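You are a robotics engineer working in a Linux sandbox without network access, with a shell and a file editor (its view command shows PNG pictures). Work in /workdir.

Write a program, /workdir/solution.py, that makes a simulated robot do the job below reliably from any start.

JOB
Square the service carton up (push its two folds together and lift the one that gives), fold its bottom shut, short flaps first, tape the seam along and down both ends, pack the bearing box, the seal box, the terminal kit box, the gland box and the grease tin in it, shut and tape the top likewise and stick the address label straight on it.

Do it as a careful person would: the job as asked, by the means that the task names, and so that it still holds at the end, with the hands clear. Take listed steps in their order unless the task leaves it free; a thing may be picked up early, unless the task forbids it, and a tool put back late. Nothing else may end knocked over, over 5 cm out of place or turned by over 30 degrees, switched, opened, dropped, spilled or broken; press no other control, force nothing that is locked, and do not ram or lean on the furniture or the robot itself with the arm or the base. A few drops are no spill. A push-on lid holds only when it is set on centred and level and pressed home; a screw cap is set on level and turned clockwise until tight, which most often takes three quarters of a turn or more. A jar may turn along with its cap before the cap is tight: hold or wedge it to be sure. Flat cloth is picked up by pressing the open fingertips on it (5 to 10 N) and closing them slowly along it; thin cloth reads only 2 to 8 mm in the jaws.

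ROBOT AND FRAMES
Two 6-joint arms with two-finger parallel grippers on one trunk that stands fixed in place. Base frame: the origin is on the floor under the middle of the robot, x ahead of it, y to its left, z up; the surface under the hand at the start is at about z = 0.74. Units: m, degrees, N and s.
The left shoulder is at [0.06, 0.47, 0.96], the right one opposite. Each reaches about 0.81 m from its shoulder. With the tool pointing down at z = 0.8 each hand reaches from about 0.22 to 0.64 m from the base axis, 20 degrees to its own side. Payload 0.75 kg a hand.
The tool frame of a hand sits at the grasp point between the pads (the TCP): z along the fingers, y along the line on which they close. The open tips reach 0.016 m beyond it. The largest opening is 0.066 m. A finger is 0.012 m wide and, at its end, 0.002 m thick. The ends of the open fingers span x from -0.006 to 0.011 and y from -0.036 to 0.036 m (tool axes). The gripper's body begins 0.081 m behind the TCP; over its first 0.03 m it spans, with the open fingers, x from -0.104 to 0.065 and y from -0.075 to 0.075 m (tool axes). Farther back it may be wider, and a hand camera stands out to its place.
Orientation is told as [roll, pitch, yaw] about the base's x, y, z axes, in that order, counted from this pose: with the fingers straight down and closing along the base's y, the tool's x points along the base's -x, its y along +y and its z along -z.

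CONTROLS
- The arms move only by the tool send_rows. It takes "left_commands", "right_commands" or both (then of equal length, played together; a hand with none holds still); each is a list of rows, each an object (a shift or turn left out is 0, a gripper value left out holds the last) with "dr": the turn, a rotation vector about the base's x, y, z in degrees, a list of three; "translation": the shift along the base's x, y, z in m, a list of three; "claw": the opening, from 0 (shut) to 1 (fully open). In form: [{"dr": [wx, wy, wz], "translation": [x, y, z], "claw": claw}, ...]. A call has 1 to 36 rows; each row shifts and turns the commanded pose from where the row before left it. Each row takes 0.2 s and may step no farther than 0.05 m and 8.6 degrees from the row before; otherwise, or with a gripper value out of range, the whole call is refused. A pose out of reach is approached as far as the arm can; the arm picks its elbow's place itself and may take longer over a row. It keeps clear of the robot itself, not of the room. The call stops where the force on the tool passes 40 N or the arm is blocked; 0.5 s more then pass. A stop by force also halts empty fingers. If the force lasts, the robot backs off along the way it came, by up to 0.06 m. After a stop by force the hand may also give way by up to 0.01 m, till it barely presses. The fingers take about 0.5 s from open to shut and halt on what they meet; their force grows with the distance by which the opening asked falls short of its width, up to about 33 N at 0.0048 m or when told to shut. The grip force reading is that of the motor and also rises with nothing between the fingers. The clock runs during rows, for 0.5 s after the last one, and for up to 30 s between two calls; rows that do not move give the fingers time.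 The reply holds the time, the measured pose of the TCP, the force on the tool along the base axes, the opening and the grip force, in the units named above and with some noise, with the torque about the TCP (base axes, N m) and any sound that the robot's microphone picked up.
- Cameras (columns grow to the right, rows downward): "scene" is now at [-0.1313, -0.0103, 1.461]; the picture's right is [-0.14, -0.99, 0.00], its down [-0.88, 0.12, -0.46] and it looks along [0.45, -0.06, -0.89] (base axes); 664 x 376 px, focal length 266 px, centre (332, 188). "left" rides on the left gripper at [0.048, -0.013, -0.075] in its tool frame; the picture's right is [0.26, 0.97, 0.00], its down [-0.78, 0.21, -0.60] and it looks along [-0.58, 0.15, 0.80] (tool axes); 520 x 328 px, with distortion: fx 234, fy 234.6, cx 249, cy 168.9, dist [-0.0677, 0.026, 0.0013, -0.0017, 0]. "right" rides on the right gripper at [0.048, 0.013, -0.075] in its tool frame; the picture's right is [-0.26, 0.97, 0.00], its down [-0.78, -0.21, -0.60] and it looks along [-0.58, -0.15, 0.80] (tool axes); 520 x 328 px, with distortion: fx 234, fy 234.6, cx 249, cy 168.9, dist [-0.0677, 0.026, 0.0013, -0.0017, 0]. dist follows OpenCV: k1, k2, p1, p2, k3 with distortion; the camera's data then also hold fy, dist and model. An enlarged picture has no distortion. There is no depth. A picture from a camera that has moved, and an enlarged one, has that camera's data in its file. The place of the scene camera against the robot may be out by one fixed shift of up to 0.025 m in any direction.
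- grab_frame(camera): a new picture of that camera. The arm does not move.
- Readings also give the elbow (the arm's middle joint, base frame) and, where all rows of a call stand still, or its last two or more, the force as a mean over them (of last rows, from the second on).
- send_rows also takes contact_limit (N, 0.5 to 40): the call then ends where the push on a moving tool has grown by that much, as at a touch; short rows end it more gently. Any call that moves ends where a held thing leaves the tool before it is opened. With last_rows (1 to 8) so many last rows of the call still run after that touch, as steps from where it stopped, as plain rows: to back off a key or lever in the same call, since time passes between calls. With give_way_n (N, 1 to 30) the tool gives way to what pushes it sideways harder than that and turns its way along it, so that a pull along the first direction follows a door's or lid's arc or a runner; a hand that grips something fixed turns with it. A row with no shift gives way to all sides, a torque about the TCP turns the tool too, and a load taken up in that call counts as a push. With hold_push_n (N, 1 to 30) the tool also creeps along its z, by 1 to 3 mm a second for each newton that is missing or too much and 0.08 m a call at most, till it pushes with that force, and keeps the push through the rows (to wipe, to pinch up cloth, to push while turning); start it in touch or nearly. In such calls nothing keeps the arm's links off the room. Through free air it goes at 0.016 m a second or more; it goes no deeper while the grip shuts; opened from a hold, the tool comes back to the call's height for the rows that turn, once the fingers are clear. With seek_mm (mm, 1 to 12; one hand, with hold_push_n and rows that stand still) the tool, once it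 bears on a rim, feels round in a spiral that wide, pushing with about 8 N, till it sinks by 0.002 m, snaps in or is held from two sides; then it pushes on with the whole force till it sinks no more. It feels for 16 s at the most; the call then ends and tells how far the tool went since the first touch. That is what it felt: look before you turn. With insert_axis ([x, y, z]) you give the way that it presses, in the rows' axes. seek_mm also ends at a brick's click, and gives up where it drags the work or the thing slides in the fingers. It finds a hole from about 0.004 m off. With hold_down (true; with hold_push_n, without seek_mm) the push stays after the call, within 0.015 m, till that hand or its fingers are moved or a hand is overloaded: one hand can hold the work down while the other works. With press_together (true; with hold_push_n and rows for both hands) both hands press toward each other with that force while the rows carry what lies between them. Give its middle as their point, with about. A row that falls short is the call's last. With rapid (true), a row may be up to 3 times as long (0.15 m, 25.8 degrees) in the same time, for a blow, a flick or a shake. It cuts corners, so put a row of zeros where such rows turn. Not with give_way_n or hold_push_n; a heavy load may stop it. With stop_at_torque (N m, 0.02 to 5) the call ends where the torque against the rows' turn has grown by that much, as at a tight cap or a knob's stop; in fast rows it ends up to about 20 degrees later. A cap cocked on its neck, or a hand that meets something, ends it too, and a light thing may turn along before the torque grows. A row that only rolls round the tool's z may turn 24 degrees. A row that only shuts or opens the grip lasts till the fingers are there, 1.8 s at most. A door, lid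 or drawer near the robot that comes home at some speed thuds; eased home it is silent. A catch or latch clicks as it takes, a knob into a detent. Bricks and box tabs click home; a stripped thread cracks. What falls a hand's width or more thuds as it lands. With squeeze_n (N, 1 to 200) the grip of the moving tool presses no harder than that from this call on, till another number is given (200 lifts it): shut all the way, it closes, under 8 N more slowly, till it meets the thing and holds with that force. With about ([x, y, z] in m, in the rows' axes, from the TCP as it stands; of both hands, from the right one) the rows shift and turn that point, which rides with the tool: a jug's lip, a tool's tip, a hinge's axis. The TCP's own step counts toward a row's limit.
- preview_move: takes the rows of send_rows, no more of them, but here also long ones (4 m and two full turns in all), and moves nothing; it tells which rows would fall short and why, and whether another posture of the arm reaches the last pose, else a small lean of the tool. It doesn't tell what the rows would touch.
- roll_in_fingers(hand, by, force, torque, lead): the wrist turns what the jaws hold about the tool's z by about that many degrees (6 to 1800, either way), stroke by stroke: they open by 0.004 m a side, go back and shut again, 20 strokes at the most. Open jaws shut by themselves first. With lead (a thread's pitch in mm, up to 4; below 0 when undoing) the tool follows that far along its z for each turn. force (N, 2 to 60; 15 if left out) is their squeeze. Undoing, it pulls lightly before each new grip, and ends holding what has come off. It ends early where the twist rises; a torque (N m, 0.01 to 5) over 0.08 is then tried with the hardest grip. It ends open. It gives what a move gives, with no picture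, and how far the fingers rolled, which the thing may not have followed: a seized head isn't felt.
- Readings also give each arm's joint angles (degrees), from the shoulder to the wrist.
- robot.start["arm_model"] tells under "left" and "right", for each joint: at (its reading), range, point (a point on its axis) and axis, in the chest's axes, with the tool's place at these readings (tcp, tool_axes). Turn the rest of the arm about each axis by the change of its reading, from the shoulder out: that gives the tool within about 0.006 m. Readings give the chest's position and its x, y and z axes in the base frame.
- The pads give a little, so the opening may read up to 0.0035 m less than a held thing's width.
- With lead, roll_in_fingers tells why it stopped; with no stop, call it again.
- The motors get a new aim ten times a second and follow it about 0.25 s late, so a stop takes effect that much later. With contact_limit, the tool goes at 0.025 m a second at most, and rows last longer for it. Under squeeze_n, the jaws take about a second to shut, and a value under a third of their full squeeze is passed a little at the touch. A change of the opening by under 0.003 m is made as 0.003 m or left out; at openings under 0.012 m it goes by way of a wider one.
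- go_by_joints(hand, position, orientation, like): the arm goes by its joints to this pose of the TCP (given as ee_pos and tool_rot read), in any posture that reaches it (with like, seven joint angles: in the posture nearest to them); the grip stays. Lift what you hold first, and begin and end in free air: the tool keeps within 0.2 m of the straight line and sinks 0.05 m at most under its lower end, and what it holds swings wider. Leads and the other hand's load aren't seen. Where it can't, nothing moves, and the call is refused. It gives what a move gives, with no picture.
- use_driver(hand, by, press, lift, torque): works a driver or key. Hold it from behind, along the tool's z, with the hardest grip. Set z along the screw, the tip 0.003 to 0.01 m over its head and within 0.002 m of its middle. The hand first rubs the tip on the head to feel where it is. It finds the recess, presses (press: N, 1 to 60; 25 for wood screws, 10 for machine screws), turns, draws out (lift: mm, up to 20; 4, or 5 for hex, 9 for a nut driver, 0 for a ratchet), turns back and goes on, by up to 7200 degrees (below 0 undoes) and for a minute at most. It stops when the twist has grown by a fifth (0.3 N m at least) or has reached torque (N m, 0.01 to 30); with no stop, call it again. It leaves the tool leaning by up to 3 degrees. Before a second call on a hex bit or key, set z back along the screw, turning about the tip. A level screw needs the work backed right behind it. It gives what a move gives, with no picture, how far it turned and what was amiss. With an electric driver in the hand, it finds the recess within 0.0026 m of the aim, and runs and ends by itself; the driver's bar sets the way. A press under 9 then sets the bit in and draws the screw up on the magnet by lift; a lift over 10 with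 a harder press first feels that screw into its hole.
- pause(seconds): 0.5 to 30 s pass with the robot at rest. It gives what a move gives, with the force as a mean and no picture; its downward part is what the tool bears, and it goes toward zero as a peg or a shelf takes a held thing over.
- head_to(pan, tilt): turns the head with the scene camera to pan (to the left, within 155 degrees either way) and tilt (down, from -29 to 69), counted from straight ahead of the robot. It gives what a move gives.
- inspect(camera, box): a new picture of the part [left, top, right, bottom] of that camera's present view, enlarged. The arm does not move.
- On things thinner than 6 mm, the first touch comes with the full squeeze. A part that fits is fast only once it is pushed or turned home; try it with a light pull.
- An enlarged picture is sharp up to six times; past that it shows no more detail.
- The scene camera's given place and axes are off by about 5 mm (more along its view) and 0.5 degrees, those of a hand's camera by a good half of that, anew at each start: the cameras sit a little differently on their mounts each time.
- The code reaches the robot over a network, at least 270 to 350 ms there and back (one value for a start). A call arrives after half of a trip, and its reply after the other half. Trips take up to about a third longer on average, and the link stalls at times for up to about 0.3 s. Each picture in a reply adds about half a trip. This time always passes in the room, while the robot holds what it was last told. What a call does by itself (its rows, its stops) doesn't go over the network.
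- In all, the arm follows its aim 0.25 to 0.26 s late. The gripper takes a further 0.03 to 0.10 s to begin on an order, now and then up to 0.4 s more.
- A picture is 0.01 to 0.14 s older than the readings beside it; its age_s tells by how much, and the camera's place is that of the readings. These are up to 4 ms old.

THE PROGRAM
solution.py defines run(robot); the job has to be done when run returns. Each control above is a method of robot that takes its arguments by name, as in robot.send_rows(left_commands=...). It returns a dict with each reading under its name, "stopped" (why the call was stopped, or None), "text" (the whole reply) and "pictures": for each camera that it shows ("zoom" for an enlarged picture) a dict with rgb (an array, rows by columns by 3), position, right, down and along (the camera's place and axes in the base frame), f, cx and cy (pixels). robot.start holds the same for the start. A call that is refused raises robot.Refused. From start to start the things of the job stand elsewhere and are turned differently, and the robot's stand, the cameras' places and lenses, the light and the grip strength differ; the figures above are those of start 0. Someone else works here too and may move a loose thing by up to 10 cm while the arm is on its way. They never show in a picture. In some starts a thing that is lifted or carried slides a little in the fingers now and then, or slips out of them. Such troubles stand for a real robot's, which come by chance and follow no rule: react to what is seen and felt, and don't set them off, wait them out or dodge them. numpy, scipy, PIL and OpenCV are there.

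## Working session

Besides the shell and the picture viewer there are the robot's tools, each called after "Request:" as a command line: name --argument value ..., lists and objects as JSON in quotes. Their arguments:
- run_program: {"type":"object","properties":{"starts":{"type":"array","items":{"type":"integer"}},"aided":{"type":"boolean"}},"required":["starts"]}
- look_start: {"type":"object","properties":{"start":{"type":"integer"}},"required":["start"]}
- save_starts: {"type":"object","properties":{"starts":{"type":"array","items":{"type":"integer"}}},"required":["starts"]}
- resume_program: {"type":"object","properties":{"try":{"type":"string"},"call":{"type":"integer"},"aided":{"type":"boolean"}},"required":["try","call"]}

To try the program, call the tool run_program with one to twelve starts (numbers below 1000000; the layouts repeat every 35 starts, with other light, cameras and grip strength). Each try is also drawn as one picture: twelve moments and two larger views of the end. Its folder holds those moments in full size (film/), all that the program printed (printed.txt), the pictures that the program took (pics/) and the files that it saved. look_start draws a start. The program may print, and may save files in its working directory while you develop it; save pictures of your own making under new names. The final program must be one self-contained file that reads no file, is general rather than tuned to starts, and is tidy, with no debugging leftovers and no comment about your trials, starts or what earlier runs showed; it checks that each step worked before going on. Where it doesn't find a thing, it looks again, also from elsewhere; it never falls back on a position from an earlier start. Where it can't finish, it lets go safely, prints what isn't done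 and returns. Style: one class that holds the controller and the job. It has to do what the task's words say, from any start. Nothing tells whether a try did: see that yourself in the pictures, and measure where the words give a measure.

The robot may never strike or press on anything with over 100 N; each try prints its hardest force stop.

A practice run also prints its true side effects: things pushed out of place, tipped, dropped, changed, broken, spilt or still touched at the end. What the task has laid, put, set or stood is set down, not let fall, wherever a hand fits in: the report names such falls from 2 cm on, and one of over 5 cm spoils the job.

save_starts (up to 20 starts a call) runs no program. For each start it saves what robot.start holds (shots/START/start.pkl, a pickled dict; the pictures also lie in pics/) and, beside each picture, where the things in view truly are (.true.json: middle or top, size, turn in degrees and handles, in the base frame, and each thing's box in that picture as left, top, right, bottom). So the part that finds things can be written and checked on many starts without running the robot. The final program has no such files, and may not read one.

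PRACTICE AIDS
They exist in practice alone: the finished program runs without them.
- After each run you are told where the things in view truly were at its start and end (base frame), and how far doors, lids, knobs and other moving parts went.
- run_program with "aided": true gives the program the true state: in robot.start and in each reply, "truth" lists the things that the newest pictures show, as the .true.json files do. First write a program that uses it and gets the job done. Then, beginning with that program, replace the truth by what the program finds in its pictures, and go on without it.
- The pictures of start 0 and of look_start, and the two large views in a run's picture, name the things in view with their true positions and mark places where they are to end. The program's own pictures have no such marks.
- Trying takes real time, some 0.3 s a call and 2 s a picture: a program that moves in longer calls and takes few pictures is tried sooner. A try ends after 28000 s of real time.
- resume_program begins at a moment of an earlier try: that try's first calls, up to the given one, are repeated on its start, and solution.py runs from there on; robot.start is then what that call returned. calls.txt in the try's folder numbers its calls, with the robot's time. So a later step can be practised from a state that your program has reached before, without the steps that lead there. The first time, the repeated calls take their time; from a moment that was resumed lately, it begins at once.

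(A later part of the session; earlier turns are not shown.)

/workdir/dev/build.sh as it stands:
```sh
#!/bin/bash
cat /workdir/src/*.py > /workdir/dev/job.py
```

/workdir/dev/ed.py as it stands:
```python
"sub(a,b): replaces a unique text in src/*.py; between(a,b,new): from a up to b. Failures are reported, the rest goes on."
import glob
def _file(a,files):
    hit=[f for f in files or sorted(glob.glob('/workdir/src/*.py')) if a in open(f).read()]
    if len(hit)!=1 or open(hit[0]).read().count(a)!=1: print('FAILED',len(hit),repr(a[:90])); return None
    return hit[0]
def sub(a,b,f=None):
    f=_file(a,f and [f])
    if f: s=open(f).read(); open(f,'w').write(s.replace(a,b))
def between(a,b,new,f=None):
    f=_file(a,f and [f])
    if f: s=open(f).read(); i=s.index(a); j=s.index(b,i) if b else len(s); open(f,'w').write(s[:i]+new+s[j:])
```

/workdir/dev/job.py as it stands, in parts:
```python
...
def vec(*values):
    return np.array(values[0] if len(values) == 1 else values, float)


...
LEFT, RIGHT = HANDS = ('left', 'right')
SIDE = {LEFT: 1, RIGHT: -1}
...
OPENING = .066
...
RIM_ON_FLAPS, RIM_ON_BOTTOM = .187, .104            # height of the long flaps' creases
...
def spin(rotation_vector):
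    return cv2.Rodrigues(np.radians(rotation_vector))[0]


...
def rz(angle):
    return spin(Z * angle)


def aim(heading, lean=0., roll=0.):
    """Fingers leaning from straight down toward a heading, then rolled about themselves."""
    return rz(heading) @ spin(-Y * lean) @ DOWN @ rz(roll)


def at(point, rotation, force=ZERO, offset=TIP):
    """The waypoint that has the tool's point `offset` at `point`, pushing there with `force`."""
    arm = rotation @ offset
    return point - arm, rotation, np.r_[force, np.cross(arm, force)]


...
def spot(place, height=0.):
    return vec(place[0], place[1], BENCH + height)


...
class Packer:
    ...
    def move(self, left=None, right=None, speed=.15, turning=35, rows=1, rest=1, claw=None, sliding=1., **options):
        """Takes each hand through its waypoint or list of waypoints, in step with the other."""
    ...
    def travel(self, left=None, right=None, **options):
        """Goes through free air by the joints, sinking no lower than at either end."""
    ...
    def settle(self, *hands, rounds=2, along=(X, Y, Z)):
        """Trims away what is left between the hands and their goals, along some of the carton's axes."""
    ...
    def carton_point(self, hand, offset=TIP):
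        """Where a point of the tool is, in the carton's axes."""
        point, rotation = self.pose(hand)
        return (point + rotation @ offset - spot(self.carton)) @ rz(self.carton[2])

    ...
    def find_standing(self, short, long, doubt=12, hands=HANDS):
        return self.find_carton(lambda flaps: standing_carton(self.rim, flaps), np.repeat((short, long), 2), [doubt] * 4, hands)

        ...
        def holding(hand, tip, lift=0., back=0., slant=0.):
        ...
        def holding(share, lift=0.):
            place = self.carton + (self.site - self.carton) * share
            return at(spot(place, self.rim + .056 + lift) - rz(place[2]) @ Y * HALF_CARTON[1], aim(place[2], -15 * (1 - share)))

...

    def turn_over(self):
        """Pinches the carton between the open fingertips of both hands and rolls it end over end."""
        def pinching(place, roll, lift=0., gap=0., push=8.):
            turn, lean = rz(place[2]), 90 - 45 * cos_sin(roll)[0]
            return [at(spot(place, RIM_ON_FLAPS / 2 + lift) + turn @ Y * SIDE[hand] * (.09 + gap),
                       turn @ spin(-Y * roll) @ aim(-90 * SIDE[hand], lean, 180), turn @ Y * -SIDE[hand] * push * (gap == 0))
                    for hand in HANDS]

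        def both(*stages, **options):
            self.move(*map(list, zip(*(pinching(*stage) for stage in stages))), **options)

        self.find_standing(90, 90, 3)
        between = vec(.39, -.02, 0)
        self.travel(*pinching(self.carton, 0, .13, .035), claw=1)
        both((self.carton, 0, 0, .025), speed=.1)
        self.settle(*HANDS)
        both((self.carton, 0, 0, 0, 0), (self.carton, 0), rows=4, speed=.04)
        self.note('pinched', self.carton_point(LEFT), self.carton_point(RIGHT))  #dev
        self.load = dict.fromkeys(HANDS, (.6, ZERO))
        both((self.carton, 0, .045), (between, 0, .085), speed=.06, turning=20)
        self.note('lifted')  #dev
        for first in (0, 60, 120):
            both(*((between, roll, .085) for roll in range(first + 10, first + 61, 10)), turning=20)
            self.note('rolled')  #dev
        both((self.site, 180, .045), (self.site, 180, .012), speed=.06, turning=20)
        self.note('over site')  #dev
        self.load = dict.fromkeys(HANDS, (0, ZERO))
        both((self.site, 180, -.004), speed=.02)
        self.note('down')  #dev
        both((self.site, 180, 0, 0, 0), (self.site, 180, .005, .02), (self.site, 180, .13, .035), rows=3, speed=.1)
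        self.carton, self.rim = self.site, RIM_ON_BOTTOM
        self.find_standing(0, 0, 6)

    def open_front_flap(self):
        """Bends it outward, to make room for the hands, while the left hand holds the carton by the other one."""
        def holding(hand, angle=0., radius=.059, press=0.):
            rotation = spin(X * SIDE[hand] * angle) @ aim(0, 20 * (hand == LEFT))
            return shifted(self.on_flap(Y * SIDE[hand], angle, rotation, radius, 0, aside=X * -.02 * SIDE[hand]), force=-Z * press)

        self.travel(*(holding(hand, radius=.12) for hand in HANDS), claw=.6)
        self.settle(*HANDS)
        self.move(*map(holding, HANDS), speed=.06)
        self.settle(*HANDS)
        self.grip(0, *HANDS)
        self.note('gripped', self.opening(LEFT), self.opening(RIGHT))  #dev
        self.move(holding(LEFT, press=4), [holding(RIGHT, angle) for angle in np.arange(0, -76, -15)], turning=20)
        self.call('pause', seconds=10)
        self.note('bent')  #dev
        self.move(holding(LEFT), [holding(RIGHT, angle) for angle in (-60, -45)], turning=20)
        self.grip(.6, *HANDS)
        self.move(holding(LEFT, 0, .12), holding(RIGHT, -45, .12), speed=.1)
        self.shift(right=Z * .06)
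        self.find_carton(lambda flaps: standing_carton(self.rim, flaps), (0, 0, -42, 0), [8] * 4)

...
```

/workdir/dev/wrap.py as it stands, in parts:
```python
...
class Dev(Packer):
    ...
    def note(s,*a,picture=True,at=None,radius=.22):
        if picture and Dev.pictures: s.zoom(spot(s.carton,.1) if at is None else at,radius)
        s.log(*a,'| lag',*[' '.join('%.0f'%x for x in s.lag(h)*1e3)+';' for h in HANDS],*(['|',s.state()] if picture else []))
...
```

```bash
cd /workdir
PYTHONPATH=dev python3 - <<'EOF'
from ed import *
between("    def turn_over(self):","    def open_front_flap(self):",'''    def turn_over(self):
        """Pinches the carton between one pad of each hand, as only the pads grip card, and rolls it over in two goes."""
        def pinching(place, height, roll=0., gap=0., push=9.):
            turn = rz(place[2])
            return [at(spot(place, height) + turn @ Y * SIDE[hand] * (.089 + gap),
                       turn @ spin(Y * (roll - 52)) @ aim(-90 * SIDE[hand], 42, 90), turn @ Y * -SIDE[hand] * push * (gap == 0),
                       vec(0, -OPENING / 2, .016)) for hand in HANDS]

        def both(*stages, **options):
            self.move(*map(list, zip(*(pinching(*stage) for stage in stages))), **options)

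        def quarter(start, before, end, after):
            self.travel(*pinching(start, .23, 0, .03), claw=1)
            both((start, before, 0, .02), speed=.1)
            self.settle(*HANDS)
            both((start, before, 0, 0, 0), (start, before), rows=4, speed=.04)
            self.note('pinched', self.carton_point(LEFT, vec(0, -.033, .016)), self.carton_point(RIGHT, vec(0, -.033, .016)))  #dev
            both((start, before + .045), (end, .2), speed=.06, turning=20)
            self.note('lifted')  #dev
            both(*((end, .2, roll) for roll in range(10, 91, 10)), turning=20)
            self.note('rolled')  #dev
            both((end, after + .012, 90), speed=.06)
            both((end, after - .003, 90), speed=.02)
            self.note('down')  #dev
            both((end, after, 90, 0, 0), (end, after + .005, 90, .02), (end, .23, 60, .03), rows=3, speed=.1)

        self.find_standing(90, 90, 3)
        square = self.site * (1, 1, 0)
        quarter(self.carton, .121, square + X * .027, .124)
        quarter(square, .124, square, RIM_ON_FLAPS / 2)
        self.carton, self.rim = square, RIM_ON_BOTTOM
        self.find_standing(0, 0, 6)

''')
sub("""        self.move(holding(LEFT, press=4), [holding""","""        start = self.carton
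        for share in np.linspace(0, 1, 5)[1:]:
            self.carton = start + (self.site - start) * share
            self.move(*map(holding, HANDS), speed=.04, turning=15, rest=0)
        self.note('at site')  #dev
        self.move(holding(LEFT, press=4), [holding""")
EOF
python3 dev/dry.py 10 21 3 12 14; python3 - <<'EOF'
import sys; sys.path.insert(0,'/workdir/dev')
from job import *
for h in HANDS:
    R=aim(-90*SIDE[h],42,90); print(h,R.round(2).T)
EOF
```

```text
14 turn the carton over left out of reach [0.486 0.025 0.968] 0.612 [1031, 1022]
turn the carton over            left   stretch 0.612 (14) margin -5 q-6 (14) x 0.62 (14)
turn the carton over            right  stretch 0.561 (14) margin -5 q4 (3) x 0.65 (14)
open it                         left   stretch 0.538 (12) margin 39 q-2 (3) x 0.49 (12)
open it                         right  stretch 0.535 (12) margin 21 q-5 (3) x 0.53 (12)
left [[ 1.    0.   -0.  ]
 [ 0.   -0.74  0.67]
 [ 0.   -0.67 -0.74]]
right [[-1.    0.   -0.  ]
 [-0.    0.74  0.67]
 [ 0.    0.67 -0.74]]
```

```bash
cd /workdir; ls; wc -l src/*.py dev/*.py
```

```text
dev
pics
runs
shots
solution.py
src
start0
tools_truth.py
   312 src/00_head.py
   172 src/10_arms.py
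   114 src/20_eyes.py
   278 src/30_erect.py
   123 src/40_tape.py
    61 src/50_pack.py
    16 src/90_run.py
    23 dev/boxfit.py
    34 dev/c1.py
     8 dev/calls.py
    27 dev/cam.py
    15 dev/cdata.py
    63 dev/dry.py
    21 dev/dry1.py
    23 dev/e1.py
    41 dev/e10.py
    41 dev/e10b.py
    30 dev/e11.py
    27 dev/e12.py
    10 dev/e13.py
    17 dev/e14.py
    15 dev/e15.py
    25 dev/e16.py
    17 dev/e17.py
    20 dev/e18.py
    25 dev/e19.py
    27 dev/e2.py
    16 dev/e20.py
    22 dev/e21.py
    46 dev/e22.py
    21 dev/e23.py
    15 dev/e24.py
    16 dev/e25.py
     8 dev/e26.py
    35 dev/e27.py
    17 dev/e28.py
    27 dev/e29.py
    16 dev/e3.py
    17 dev/e4.py
    19 dev/e5.py
    26 dev/e6.py
    30 dev/e7.py
    33 dev/e8.py
    33 dev/e9.py
    12 dev/ed.py
    55 dev/efit.py
    21 dev/fit2.py
    34 dev/fitk.py
    18 dev/go.py
    56 dev/harness.py
  1076 dev/job.py
   142 dev/lib.py
    44 dev/mfit.py
    13 dev/mk.py
    12 dev/mont.py
    16 dev/plan.py
    31 dev/post.py
   118 dev/rig.py
    37 dev/sfit.py
    40 dev/sfit2.py
    24 dev/t1.py
    19 dev/t_axis.py
    28 dev/t_cal.py
    22 dev/t_cal2.py
    17 dev/t_force.py
    10 dev/t_gun.py
    19 dev/t_gun2.py
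    23 dev/t_gun3.py
    17 dev/t_turn.py
    74 dev/wrap.py
    33 dev/x1.py
    18 dev/x2.py
     8 dev/xh.py
  4019 total
```

```bash
cd /workdir; cat src/00_head.py src/10_arms.py
```

```text
"""Erects, packs, tapes and labels the service carton.

Lengths are in metres, angles in degrees. A pose is (position, rotation matrix) in the base frame; a waypoint
adds the wrench that the hand is to exert there. A place is (x, y, yaw) on the bench. A shape is a list of convex
parts, each given by its corners. The carton's axes are u (along the seam), w (across it) and up.
"""
from collections import namedtuple
from itertools import product

import cv2
import numpy as np
from scipy.ndimage import gaussian_filter1d
from scipy.spatial.transform import Rotation


def vec(*values):
    return np.array(values[0] if len(values) == 1 else values, float)


X, Y, Z = np.eye(3)
ZERO = np.zeros(3)
DOWN = np.diag([-1., 1., -1.])
LEFT, RIGHT = HANDS = ('left', 'right')
SIDE = {LEFT: 1, RIGHT: -1}
BENCH = 0.74

JOINT_LOW = vec(-175, -104, 2, -175, -105, -175)
JOINT_HIGH = vec(175, 70, 178, 175, 126, 175)
STIFFNESS = vec(78, 180, 180, 50, 50, 10)           # N m per radian
UPPER_ARM, FOREARM, HAND_LENGTH = vec(.06, 0, .3), .3, .1998
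EASY_REACH = .565                                   # farther from the shoulder the force reading is unusable
OPENING = .066
TIP = vec(0, 0, .016)
HULL = vec([(x, y * s, z) for s in (-1, 1) for x, y, z in (
    (0, .036, .016), (.022, .075, -.072), (-.022, .075, -.072), (.022, .075, -.1), (-.022, .075, -.1),
    (.065, .027, -.065), (.065, .027, -.092), (-.115, .022, -.1), (-.115, .022, -.145),
    (.04, .04, -.22), (-.04, .04, -.22))])
CAMERA_EYE = {hand: vec(.048, -.013 * SIDE[hand], -.075) for hand in HANDS}

# How far things may be from where they read. An arm's rows: six joints, its camera's shift and turn, its foot's.
ARM_DOUBT = vec([1, .6, .6], [3, 3, 3], [.003] * 3, [.35] * 3, [.004] * 3, [.4, .4, .01])
SCENE_DOUBT = vec([.015] * 3, [.6] * 3)

HALF_CARTON = vec(.122, .087, 0)                    # to the middle of the walls
FLAP = .086
RIM_ON_FLAPS, RIM_ON_BOTTOM = .187, .104            # height of the long flaps' creases
SITE = vec(.39, -.05, -25)                          # where both hands reach the carton best

WARM = vec(1, 0, -1)


def unit(v):
    return v / np.linalg.norm(v, axis=-1, keepdims=True)


def cos_sin(angle):
    return np.cos(np.radians(angle)), np.sin(np.radians(angle))


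def bearing(v):
    return np.degrees(np.arctan2(v[1], v[0]))


def wrap(angle, period=360):
    return (angle + period / 2) % period - period / 2


def spin(rotation_vector):
    return cv2.Rodrigues(np.radians(rotation_vector))[0]


def rotvec(matrix):
    return Rotation.from_matrix(matrix).as_rotvec(degrees=True)


def rz(angle):
    return spin(Z * angle)


def aim(heading, lean=0., roll=0.):
    """Fingers leaning from straight down toward a heading, then rolled about themselves."""
    return rz(heading) @ spin(-Y * lean) @ DOWN @ rz(roll)


def at(point, rotation, force=ZERO, offset=TIP):
    """The waypoint that has the tool's point `offset` at `point`, pushing there with `force`."""
    arm = rotation @ offset
    return point - arm, rotation, np.r_[force, np.cross(arm, force)]


def shifted(pose, by=ZERO, force=ZERO):
    return at(pose[0] + by, pose[1], force, ZERO)


def facing(hand, eye, target, roll=0.):
    """The waypoint that has the hand's camera at `eye` and shows the target clear of the fingers."""
    sight = unit(target - eye)
    rotation = aim(bearing(sight), np.degrees(np.arccos(-sight[2])), roll) @ spin(vec(6 * SIDE[hand], 23, 0))
    return at(eye, rotation, offset=CAMERA_EYE[hand])


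def blend(a, b, share):
    return (a[0] + (b[0] - a[0]) * share, spin(rotvec(b[1] @ a[1].T) * share) @ a[1],
            *(x + (y - x) * share for x, y in zip(a[2:], b[2:])))


def steps_between(a, b, shift, turn):
    return int(np.ceil(max(np.linalg.norm(b[0] - a[0]) / shift, np.linalg.norm(rotvec(b[1] @ a[1].T)) / turn) - 1e-6))


def lowest(pose):
    return pose[0][2] + (HULL @ pose[1][2]).min()


def shoulder(hand):
    return vec(.06, .47 * SIDE[hand], .96)


def stretch(hand, pose):
    """The wrist's distance from the shoulder."""
    return np.linalg.norm(pose[0] - pose[1][:, 2] * HAND_LENGTH - shoulder(hand))


def forward(hand, joints):
    """The tool's pose, and each joint's axis and pivot."""
    twist = -SIDE[hand] * Z
    point, rotation, hinges = shoulder(hand), np.eye(3), []
    for angle, axis, link in zip(joints, (twist, Y, Y, twist, Y, twist),
                                 (ZERO, UPPER_ARM, Z * FOREARM, ZERO, ZERO, Z * HAND_LENGTH)):
        hinges.append((rotation @ axis, point))
        rotation = rotation @ spin(axis * angle)
        point = point + rotation @ link
    return point, rotation, hinges


def jacobian(hand, joints):
    point, _, hinges = forward(hand, joints)
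    axes, pivots = map(np.array, zip(*hinges))
    return np.c_[np.cross(axes, point - pivots), axes].T


def inverse(hand, pose, wrist_bend=1):
    """Joint angles with the elbow up and the wrist bent forward (1) or back (-1); NaN out of reach."""
    wrist = pose[0] - pose[1][:, 2] * HAND_LENGTH - shoulder(hand)
    upper, crank = np.linalg.norm(UPPER_ARM), np.arctan2(UPPER_ARM[0], UPPER_ARM[2])
    cosine = (wrist @ wrist - upper ** 2 - FOREARM ** 2) / (2 * upper * FOREARM)
    if abs(cosine) > 1:
        return np.full(6, np.nan)
    bend = np.arccos(cosine)
    lift = np.degrees(np.arctan2(np.hypot(*wrist[:2]), wrist[2]) - crank
                      - np.arctan2(FOREARM * np.sin(bend), upper + FOREARM * cosine))
    waist, elbow = bearing(wrist), np.degrees(bend + crank)
    rest = (rz(waist) @ spin(Y * (lift + elbow))).T @ pose[1]
    sign = -SIDE[hand]
    return vec(sign * waist, lift, elbow, sign * bearing(rest[:, 2] * wrist_bend),
               wrist_bend * np.degrees(np.arccos(np.clip(rest[2, 2], -1, 1))), sign * bearing(rest[2, :2] * (-1, 1) * wrist_bend))


def block(xs, ys, zs):
    return vec(list(product(xs, ys, zs)))


def drum(x, y, radius, zs):
    return vec([(x + radius * c, y + radius * s, z) for c, s in zip(*cos_sin(np.arange(0, 360, 15))) for z in zs])


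def spot(place, height=0.):
    return vec(place[0], place[1], BENCH + height)


def placed(shape, place):
    rotation = rz(place[2])
    return [spot(place) + part @ rotation.T for part in shape]


def flat_carton():
    """The upper faces of the folded carton, about the middle of the wall that it lies on."""
    left = [block((-.1178, .046), (-.1356, .1356), [0]), block((-.1215, .05), (-.05, .05), [0])]
    right = [block((.054, .2878), (-.137, .137), [.0117]), block((.05, .2915), (-.052, .052), [.0117])]
    return [part + np.outer(.006 + .019 * part[:, 0], Z) for part in left] + right


def lying_carton(slant):
    part = block((-.124, .124), (-.136, .136), (0, .177))
    return [part + np.outer(part[:, 2] * np.radians(slant), X)]


def standing_carton(rim, flaps):
    """The carton with its upper flaps (at -u, +u, -w, +w) folded in by these angles from upright."""
    shape = [block((-.124, .124), (-.089, .089), (0, rim - .002))]
    for wall, angle in zip((-X, X, -Y, Y), flaps):
        half = np.where(wall, .002, HALF_CARTON - .005)
        flap = block((-half[0], half[0]), (-half[1], half[1]), (0, FLAP))
        shape.append(flap @ spin(np.cross(wall, Z) * angle).T + crease(wall, rim))
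    return shape


def crease(wall, rim):
    return wall * HALF_CARTON + Z * (rim - .004 * abs(wall[0]))


def project(view, points):
    local = (points - view['eye']) @ view['axes']
    return view['centre'] + view['focal'] * local[..., :2] / np.maximum(local[..., 2:], .02)


def sample(image, pixels):
    """The image's values at these pixels; NaN outside it."""
    grid = pixels.astype('f4').reshape(len(pixels), -1, 2)
    values = cv2.remap(image, grid[..., 0], grid[..., 1], cv2.INTER_LINEAR, borderValue=(np.nan,) * 3)
    return values.reshape(pixels.shape[:-1] + image.shape[2:])


def silhouette(pixels, shape, size):
    """The mask of a shape whose corners show at these pixels, and the rim of each part as corner indices."""
    mask, rims, first = np.zeros(size, 'f4'), [], 0
    for part in shape:
        rims.append(first + cv2.convexHull(pixels[first:first + len(part)].astype('f4'), returnPoints=False)[:, 0])
        cv2.fillConvexPoly(mask, (pixels[rims[-1]] * 16).round().astype('i4'), 1, shift=4)
        first += len(part)
    return mask, rims


def edge_marks(view, shape, tint, reach):
    """Looks across the shape's outline, `reach` pixels to each side, for where the tint ends.

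    Gives each outline point as weights of the corners, its outward normal and the edge found (NaN for none).
    """
    corners = np.concatenate(shape)
    pixels, each = project(view, corners), np.eye(len(corners))
    mask, rims = silhouette(pixels, shape, view['rgb'].shape[:2])
    weights, tangents = [], []
    for a, b in ((a, b) for rim in rims for a, b in zip(rim, np.roll(rim, -1))):
        count = min(int(np.linalg.norm(pixels[b] - pixels[a]) / 8 + .5), 40)
        weights += [each[a] + (each[b] - each[a]) * (i + .5) / count for i in range(count)]
        tangents += [pixels[b] - pixels[a]] * count
    weights, tangents = vec(weights), unit(vec(tangents))
    points, normals = project(view, weights @ corners), tangents[:, ::-1] * (1, -1)
    outer = sample(mask, points[:, None] + normals[:, None] * vec(2.5, 5, 8)[:, None]).max(1) < .5
    weights, tangents, points, normals = (x[outer] for x in (weights, tangents, points, normals))
    if not outer.any():
        return weights, normals, points
    offsets = np.arange(-reach - 4, reach + 4.01, .5)
    colours = sample(view['rgb'], points[:, None, None] + offsets[:, None, None] * normals[:, None, None]
                     + np.arange(-2, 3)[:, None] * tangents[:, None, None]).mean(2)
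    fall = np.nan_to_num(-2 * gaussian_filter1d(colours @ tint, 2, axis=1, order=1))
    light = colours.max(2)
    fall[~(np.roll(light, -7, 1) > .35 * np.roll(light, 7, 1)) & (tint.sum() == 0)] = 0     # hidden by an arm
    fall[:, :8] = fall[:, -8:] = 0
    best = np.clip(fall.argmax(1), 1, len(offsets) - 2)
    before, peak, after = (fall[np.arange(len(best)), best + i] for i in (-1, 0, 1))
    found = offsets[best] + .25 * (before - after) / np.minimum(before - 2 * peak + after, -1e-6)
    found[(peak < 4) | (before <= 0) | (after <= 0)] = np.nan
    return weights, normals, points + found[:, None] * normals


def confirmed(view, shape, tint):
    """The share of the shape's outline that lies on an edge of the picture."""
    weights, _, edges = edge_marks(view, shape, tint, 4)
    return np.sum(np.linalg.norm(project(view, weights @ np.concatenate(shape)) - edges, axis=1) < 1.5) / max(len(edges), 1)


def fit_outline(model, guess, doubt, tint, reach):
    """Tunes the values of `model` (values -> shape, views) until the shape's outline lies on the pictures' edges."""
    def misses(change):
        shape, views = model(guess + change * doubt)
        corners = np.concatenate(shape)
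        return np.concatenate([((project(view, weights @ corners) - edges) * normals).sum(1)
                               for view, (weights, normals, edges) in zip(views, marks)])

    change = np.zeros(len(guess))
    for pixels in np.r_[np.geomspace(reach, 4, 5).round(), 4]:
        shape, views = model(guess + change * doubt)
        marks = [edge_marks(view, shape, tint, pixels) for view in views]
        for scale in pixels / vec(3, 5, 7):
            miss = misses(change)
            slopes = np.nan_to_num([misses(change + step) - miss for step in np.eye(len(guess)) * .01]) / .01
            weighted = slopes * np.nan_to_num(.25 / (scale ** 2 + miss ** 2))
            change -= np.linalg.solve(weighted @ slopes.T + np.eye(len(guess)), weighted @ np.nan_to_num(miss) + change)
    return guess + change * doubt


def tan(colours):
    """How much like card these colours are, from 0 to 1."""
    red, green, blue = np.moveaxis(colours, -1, 0)
    return np.clip((red - blue) / (red + 1e-3) * 8 - .6, 0, 1) * (green > .68 * red) * (blue > .3 * red) * (red > .6)


def hued(hue, spread, saturation):
    def likeness(colours):
        hues, saturations, _ = cv2.split(cv2.cvtColor(colours.astype('f4'), cv2.COLOR_RGB2HSV))
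        return (np.abs(wrap(hues - hue)) < spread) * np.clip((saturations - saturation) * 8, 0, 1)
    return likeness


# `outline` is told from the bench by `tint`; `patch` is the part that has the thing's own colour.
Thing = namedtuple('Thing', 'name outline tint patch likeness yaws')

# The tape gun as it lies, about its roller: x from the handle to the roller, y toward the roll.
HANDLE = block((-.294, -.165), (.022, .0425), (.016, .043))
GUN = Thing('tape gun', [drum(-.105, .06, .054, (.005, .054)), HANDLE], WARM,
            [drum(-.105, .06, .037, [.055]), HANDLE], hued(0, 13, .3), range(-60, 61, 4))
ROLLER, GUN_GRIP, GUN_HEEL = vec(0, 0, .029), vec(-.187, .032, .019), vec(.008, -.007, 0)
ROLLER_RADIUS = .012


def gun_rotation(yaw, pitch, roll=90):
    return rz(yaw) @ spin(Y * pitch) @ spin(X * roll)


class Trouble(Exception):
    """A step has not worked."""


class Packer:
    def __init__(self, robot):
        self.robot = robot
        self.reading = dict(robot.start)
        self.error = {LEFT: ARM_DOUBT * 0, RIGHT: ARM_DOUBT * 0, 'scene': SCENE_DOUBT * 0}
        self.goal = {hand: shifted(self.read_pose(hand)) for hand in HANDS}
        self.command = {hand: self.read_pose(hand) for hand in HANDS}
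        self.last_way = {hand: np.zeros(6) for hand in HANDS}
        self.trim = {hand: np.zeros(6) for hand in HANDS}
        self.load = {hand: (0, ZERO) for hand in HANDS}
        self.working_point = {hand: ZERO for hand in HANDS}
        self.bend = {hand: 1 for hand in HANDS}
        self.heard = ''
        self.overview = None
        self.carton, self.rim, self.slant, self.site = None, RIM_ON_FLAPS, 0, SITE
        self.gun_place, self.gun_in_hand = None, None

    # ---- The arms: soft joints with friction, which read a few degrees wrong ----

    def call(self, control, **arguments):
        try:
            reply = getattr(self.robot, control)(**arguments)
        except self.robot.Refused as refusal:
            raise Trouble(f'{control} was refused: {refusal}')
        self.reading.update(reply)
        self.heard += reply.get('heard') or ''
        return reply

    def read_pose(self, hand):
        angles = self.reading[hand + '_tool_rot']
        return vec(self.reading[hand + '_ee_pos']), Rotation.from_euler('xyz', angles, degrees=True).as_matrix() @ DOWN

    def opening(self, hand):
        return self.reading[hand + '_opening']

    def true_pose(self, hand, joints):
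        error = self.error[hand]
        point, rotation, _ = forward(hand, joints + error[:2].ravel())
        tilt = spin(error[5])
        return shoulder(hand) + error[4] + tilt @ (point - shoulder(hand)), tilt @ rotation

    def pose(self, hand):
        return self.true_pose(hand, inverse(hand, self.read_pose(hand), self.bend[hand]))

    def joints(self, hand, pose):
        """What the joints read when the tool truly has this pose."""
        error = self.error[hand]
        back = spin(-error[5])
        pose = shoulder(hand) + back @ (pose[0] - shoulder(hand) - error[4]), back @ pose[1]
        return inverse(hand, pose, self.bend[hand]) - error[:2].ravel()

    def reachable(self, hand, pose, margin=8):
        joints = self.joints(hand, pose)
        play = np.r_[joints - JOINT_LOW, JOINT_HIGH - joints, joints[4] * self.bend[hand] - 1]
        return stretch(hand, pose) < EASY_REACH and play.min() > margin

    def lead(self, hand, waypoint, way):
        """The command that holds a waypoint against the arm's sag, its friction, its load and the push asked."""
        joints = self.joints(hand, waypoint)
        if not np.all((JOINT_LOW < joints) & (joints < JOINT_HIGH)):
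            raise Trouble(f'the {hand} arm cannot reach {waypoint[0].round(3)}')
        rates = jacobian(hand, joints)
        lever = rates[2]
        sag = vec(0, -.15 - 2.2 * lever[1], .45, -2.6 * lever[3], -1.2 * lever[4], 0)
        friction = vec(.15, .1 + 1.15 * abs(lever[1]), .32, .18, .22, .1)
        weight, centre = self.load[hand]
        wrench = waypoint[2] + at(ZERO, waypoint[1], Z * weight, centre)[2]
        return forward(hand, joints - sag + friction * way + np.degrees(wrench @ rates / STIFFNESS) + self.trim[hand])[:2]

    def move(self, left=None, right=None, speed=.15, turning=35, rows=1, rest=1, claw=None, sliding=1., **options):
        """Takes each hand through its waypoint or list of waypoints, in step with the other."""
        routes = {hand: route if isinstance(route, list) else [route]
                  for hand, route in zip(HANDS, (left, right)) if route is not None}
        ticks = [{hand: (self.goal[hand], self.last_way[hand], self.command[hand]) for hand in routes}]
        for leg in range(max(map(len, routes.values()))):
            ends = {hand: (ticks[-1][hand][0], route[min(leg, len(route) - 1)]) for hand, route in routes.items()}
            count = max(rows, *(steps_between(*pair, speed * .2, turning * .2) for pair in ends.values()))
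            for share in np.arange(1, count + 1) / count:
                before, after = ticks[-1], {}
                for hand, pair in ends.items():
                    waypoint = blend(*pair, share)
                    turned = self.joints(hand, waypoint) - self.joints(hand, before[hand][0])
                    way = np.clip(before[hand][1] + turned / .04, -1, 1)
                    after[hand] = waypoint, way, self.lead(hand, waypoint, way * sliding)
                parts = max(1, *(steps_between(before[hand][2], after[hand][2], .049, 8.5) for hand in routes))
                ticks += [{hand: (*after[hand][:2], blend(before[hand][2], after[hand][2], (i + 1) / parts))
                           for hand in routes} for i in range(parts)]
        ticks += ticks[-1:] * rest
        claws = claw if isinstance(claw, dict) else dict.fromkeys(routes, claw)
        for first in range(0, len(ticks) - 1, 36):
            self.send(ticks[first:first + 37], claws, options)

    def send(self, ticks, claws, options):
        commands = {}
        for hand in ticks[0]:
            poses = [tick[hand][2] for tick in ticks]
            rows = [{'translation': (b[0] - a[0]).tolist(), 'dr': rotvec(b[1] @ a[1].T).tolist()}
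                    for a, b in zip(poses, poses[1:])]
            if claws.get(hand) is not None:
                rows[0]['claw'] = float(claws[hand])
            commands[hand + '_commands'] = rows
        reply = self.call('send_rows', **commands, **options)
        for hand, state in ticks[-1].items():
            self.goal[hand], self.last_way[hand], self.command[hand] = state
        if reply['stopped'] or 'out of reach' in reply['text']:
            for hand in ticks[0]:
                self.goal[hand], self.command[hand] = shifted(self.pose(hand)), self.read_pose(hand)
                self.trim[hand] = np.zeros(6)
            raise Trouble(f'a move was cut short ({reply["stopped"] or "out of reach"})')

    def shift(self, left=None, right=None, **options):
        self.move(*(by if by is None else shifted(self.goal[hand], by) for hand, by in zip(HANDS, (left, right))), **options)

    def grip(self, claw, *hands, **options):
        self.move(**{hand: self.goal[hand] for hand in hands}, claw=claw, rest=4, **options)

    def travel(self, left=None, right=None, **options):
        """Goes through free air by the joints, sinking no lower than at either end."""
        routes = {}
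        ends = {hand: end for hand, end in zip(HANDS, (left, right)) if end is not None}
        spans = {hand: (self.joints(hand, self.goal[hand]), self.joints(hand, end)) for hand, end in ends.items()}
        widest = np.max([np.abs(last - first) for first, last in spans.values()])
        if np.isnan(widest):
            raise Trouble('a pose is out of reach')
        for hand, (first, last) in spans.items():
            floor = min(lowest(self.goal[hand]), lowest(ends[hand]))
            poses = [self.true_pose(hand, joints) for joints in np.linspace(first, last, int(widest / 7) + 2)[1:]]
            routes[hand] = [shifted(pose, Z * max(0, floor - lowest(pose))) for pose in poses]
            self.trim[hand] = np.zeros(6)
        self.move(**routes, speed=.22, turning=40, **options)

    def restart_arm(self, hand, pose):
        """Brings an arm, whatever its posture and last command, to a pose in free air."""
        self.trim[hand], self.last_way[hand] = np.zeros(6), np.zeros(6)
        command = self.lead(hand, pose, 0)
        self.call('go_by_joints', hand=hand, position=command[0].tolist(), like=np.insert(self.joints(hand, pose), 2, 0).tolist(),
                  orientation=Rotation.from_matrix(command[1] @ DOWN).as_euler('xyz', degrees=True).tolist())
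        self.goal[hand], self.command[hand] = pose, command

    def lag(self, hand):
        goal, pose = self.goal[hand], self.pose(hand)
        return goal[0] - pose[0] + (goal[1] - pose[1]) @ self.working_point[hand]

    def settle(self, *hands, rounds=2, along=(X, Y, Z)):
        """Trims away what is left between the hands and their goals, along some of the carton's axes."""
        axes = vec(along) @ rz(self.carton[2]).T
        for _ in range(rounds):
            lags = {hand: axes @ self.lag(hand) @ axes for hand in hands}
            lags = {hand: np.clip(lag, -.008, .008) for hand, lag in lags.items() if np.linalg.norm(lag) > .001}
            if not lags:
                return
            for hand, lag in lags.items():
                rates = jacobian(hand, self.joints(hand, self.goal[hand]))
                turn = np.r_[np.degrees(np.linalg.solve(rates[:3, :3], lag)), ZERO]
                turn[np.abs(turn) < .04] = 0
                self.trim[hand] = self.trim[hand] + turn * np.where(self.last_way[hand] * turn < 0, .5, 1)
                self.last_way[hand] = np.where(turn, np.sign(turn), self.last_way[hand])
            self.move(**{hand: self.goal[hand] for hand in lags})

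    def feel(self, *hands, way=-Z, step=.004, most=.04, lag=.0035):
        """Steps the hands along a direction until each is held up, and leaves them just touching."""
        touches = {}
        for _ in range(round(most / step)):
            self.shift(**{hand: way * step for hand in hands if hand not in touches}, speed=.03)
            for hand in hands:
                if hand not in touches and self.lag(hand) @ way > lag:
                    touches[hand] = shifted(self.goal[hand], -way * (self.lag(hand) @ way))
            if len(touches) == len(hands):
                return self.move(**touches, sliding=0)
        raise Trouble('nothing was felt where something should be')
```

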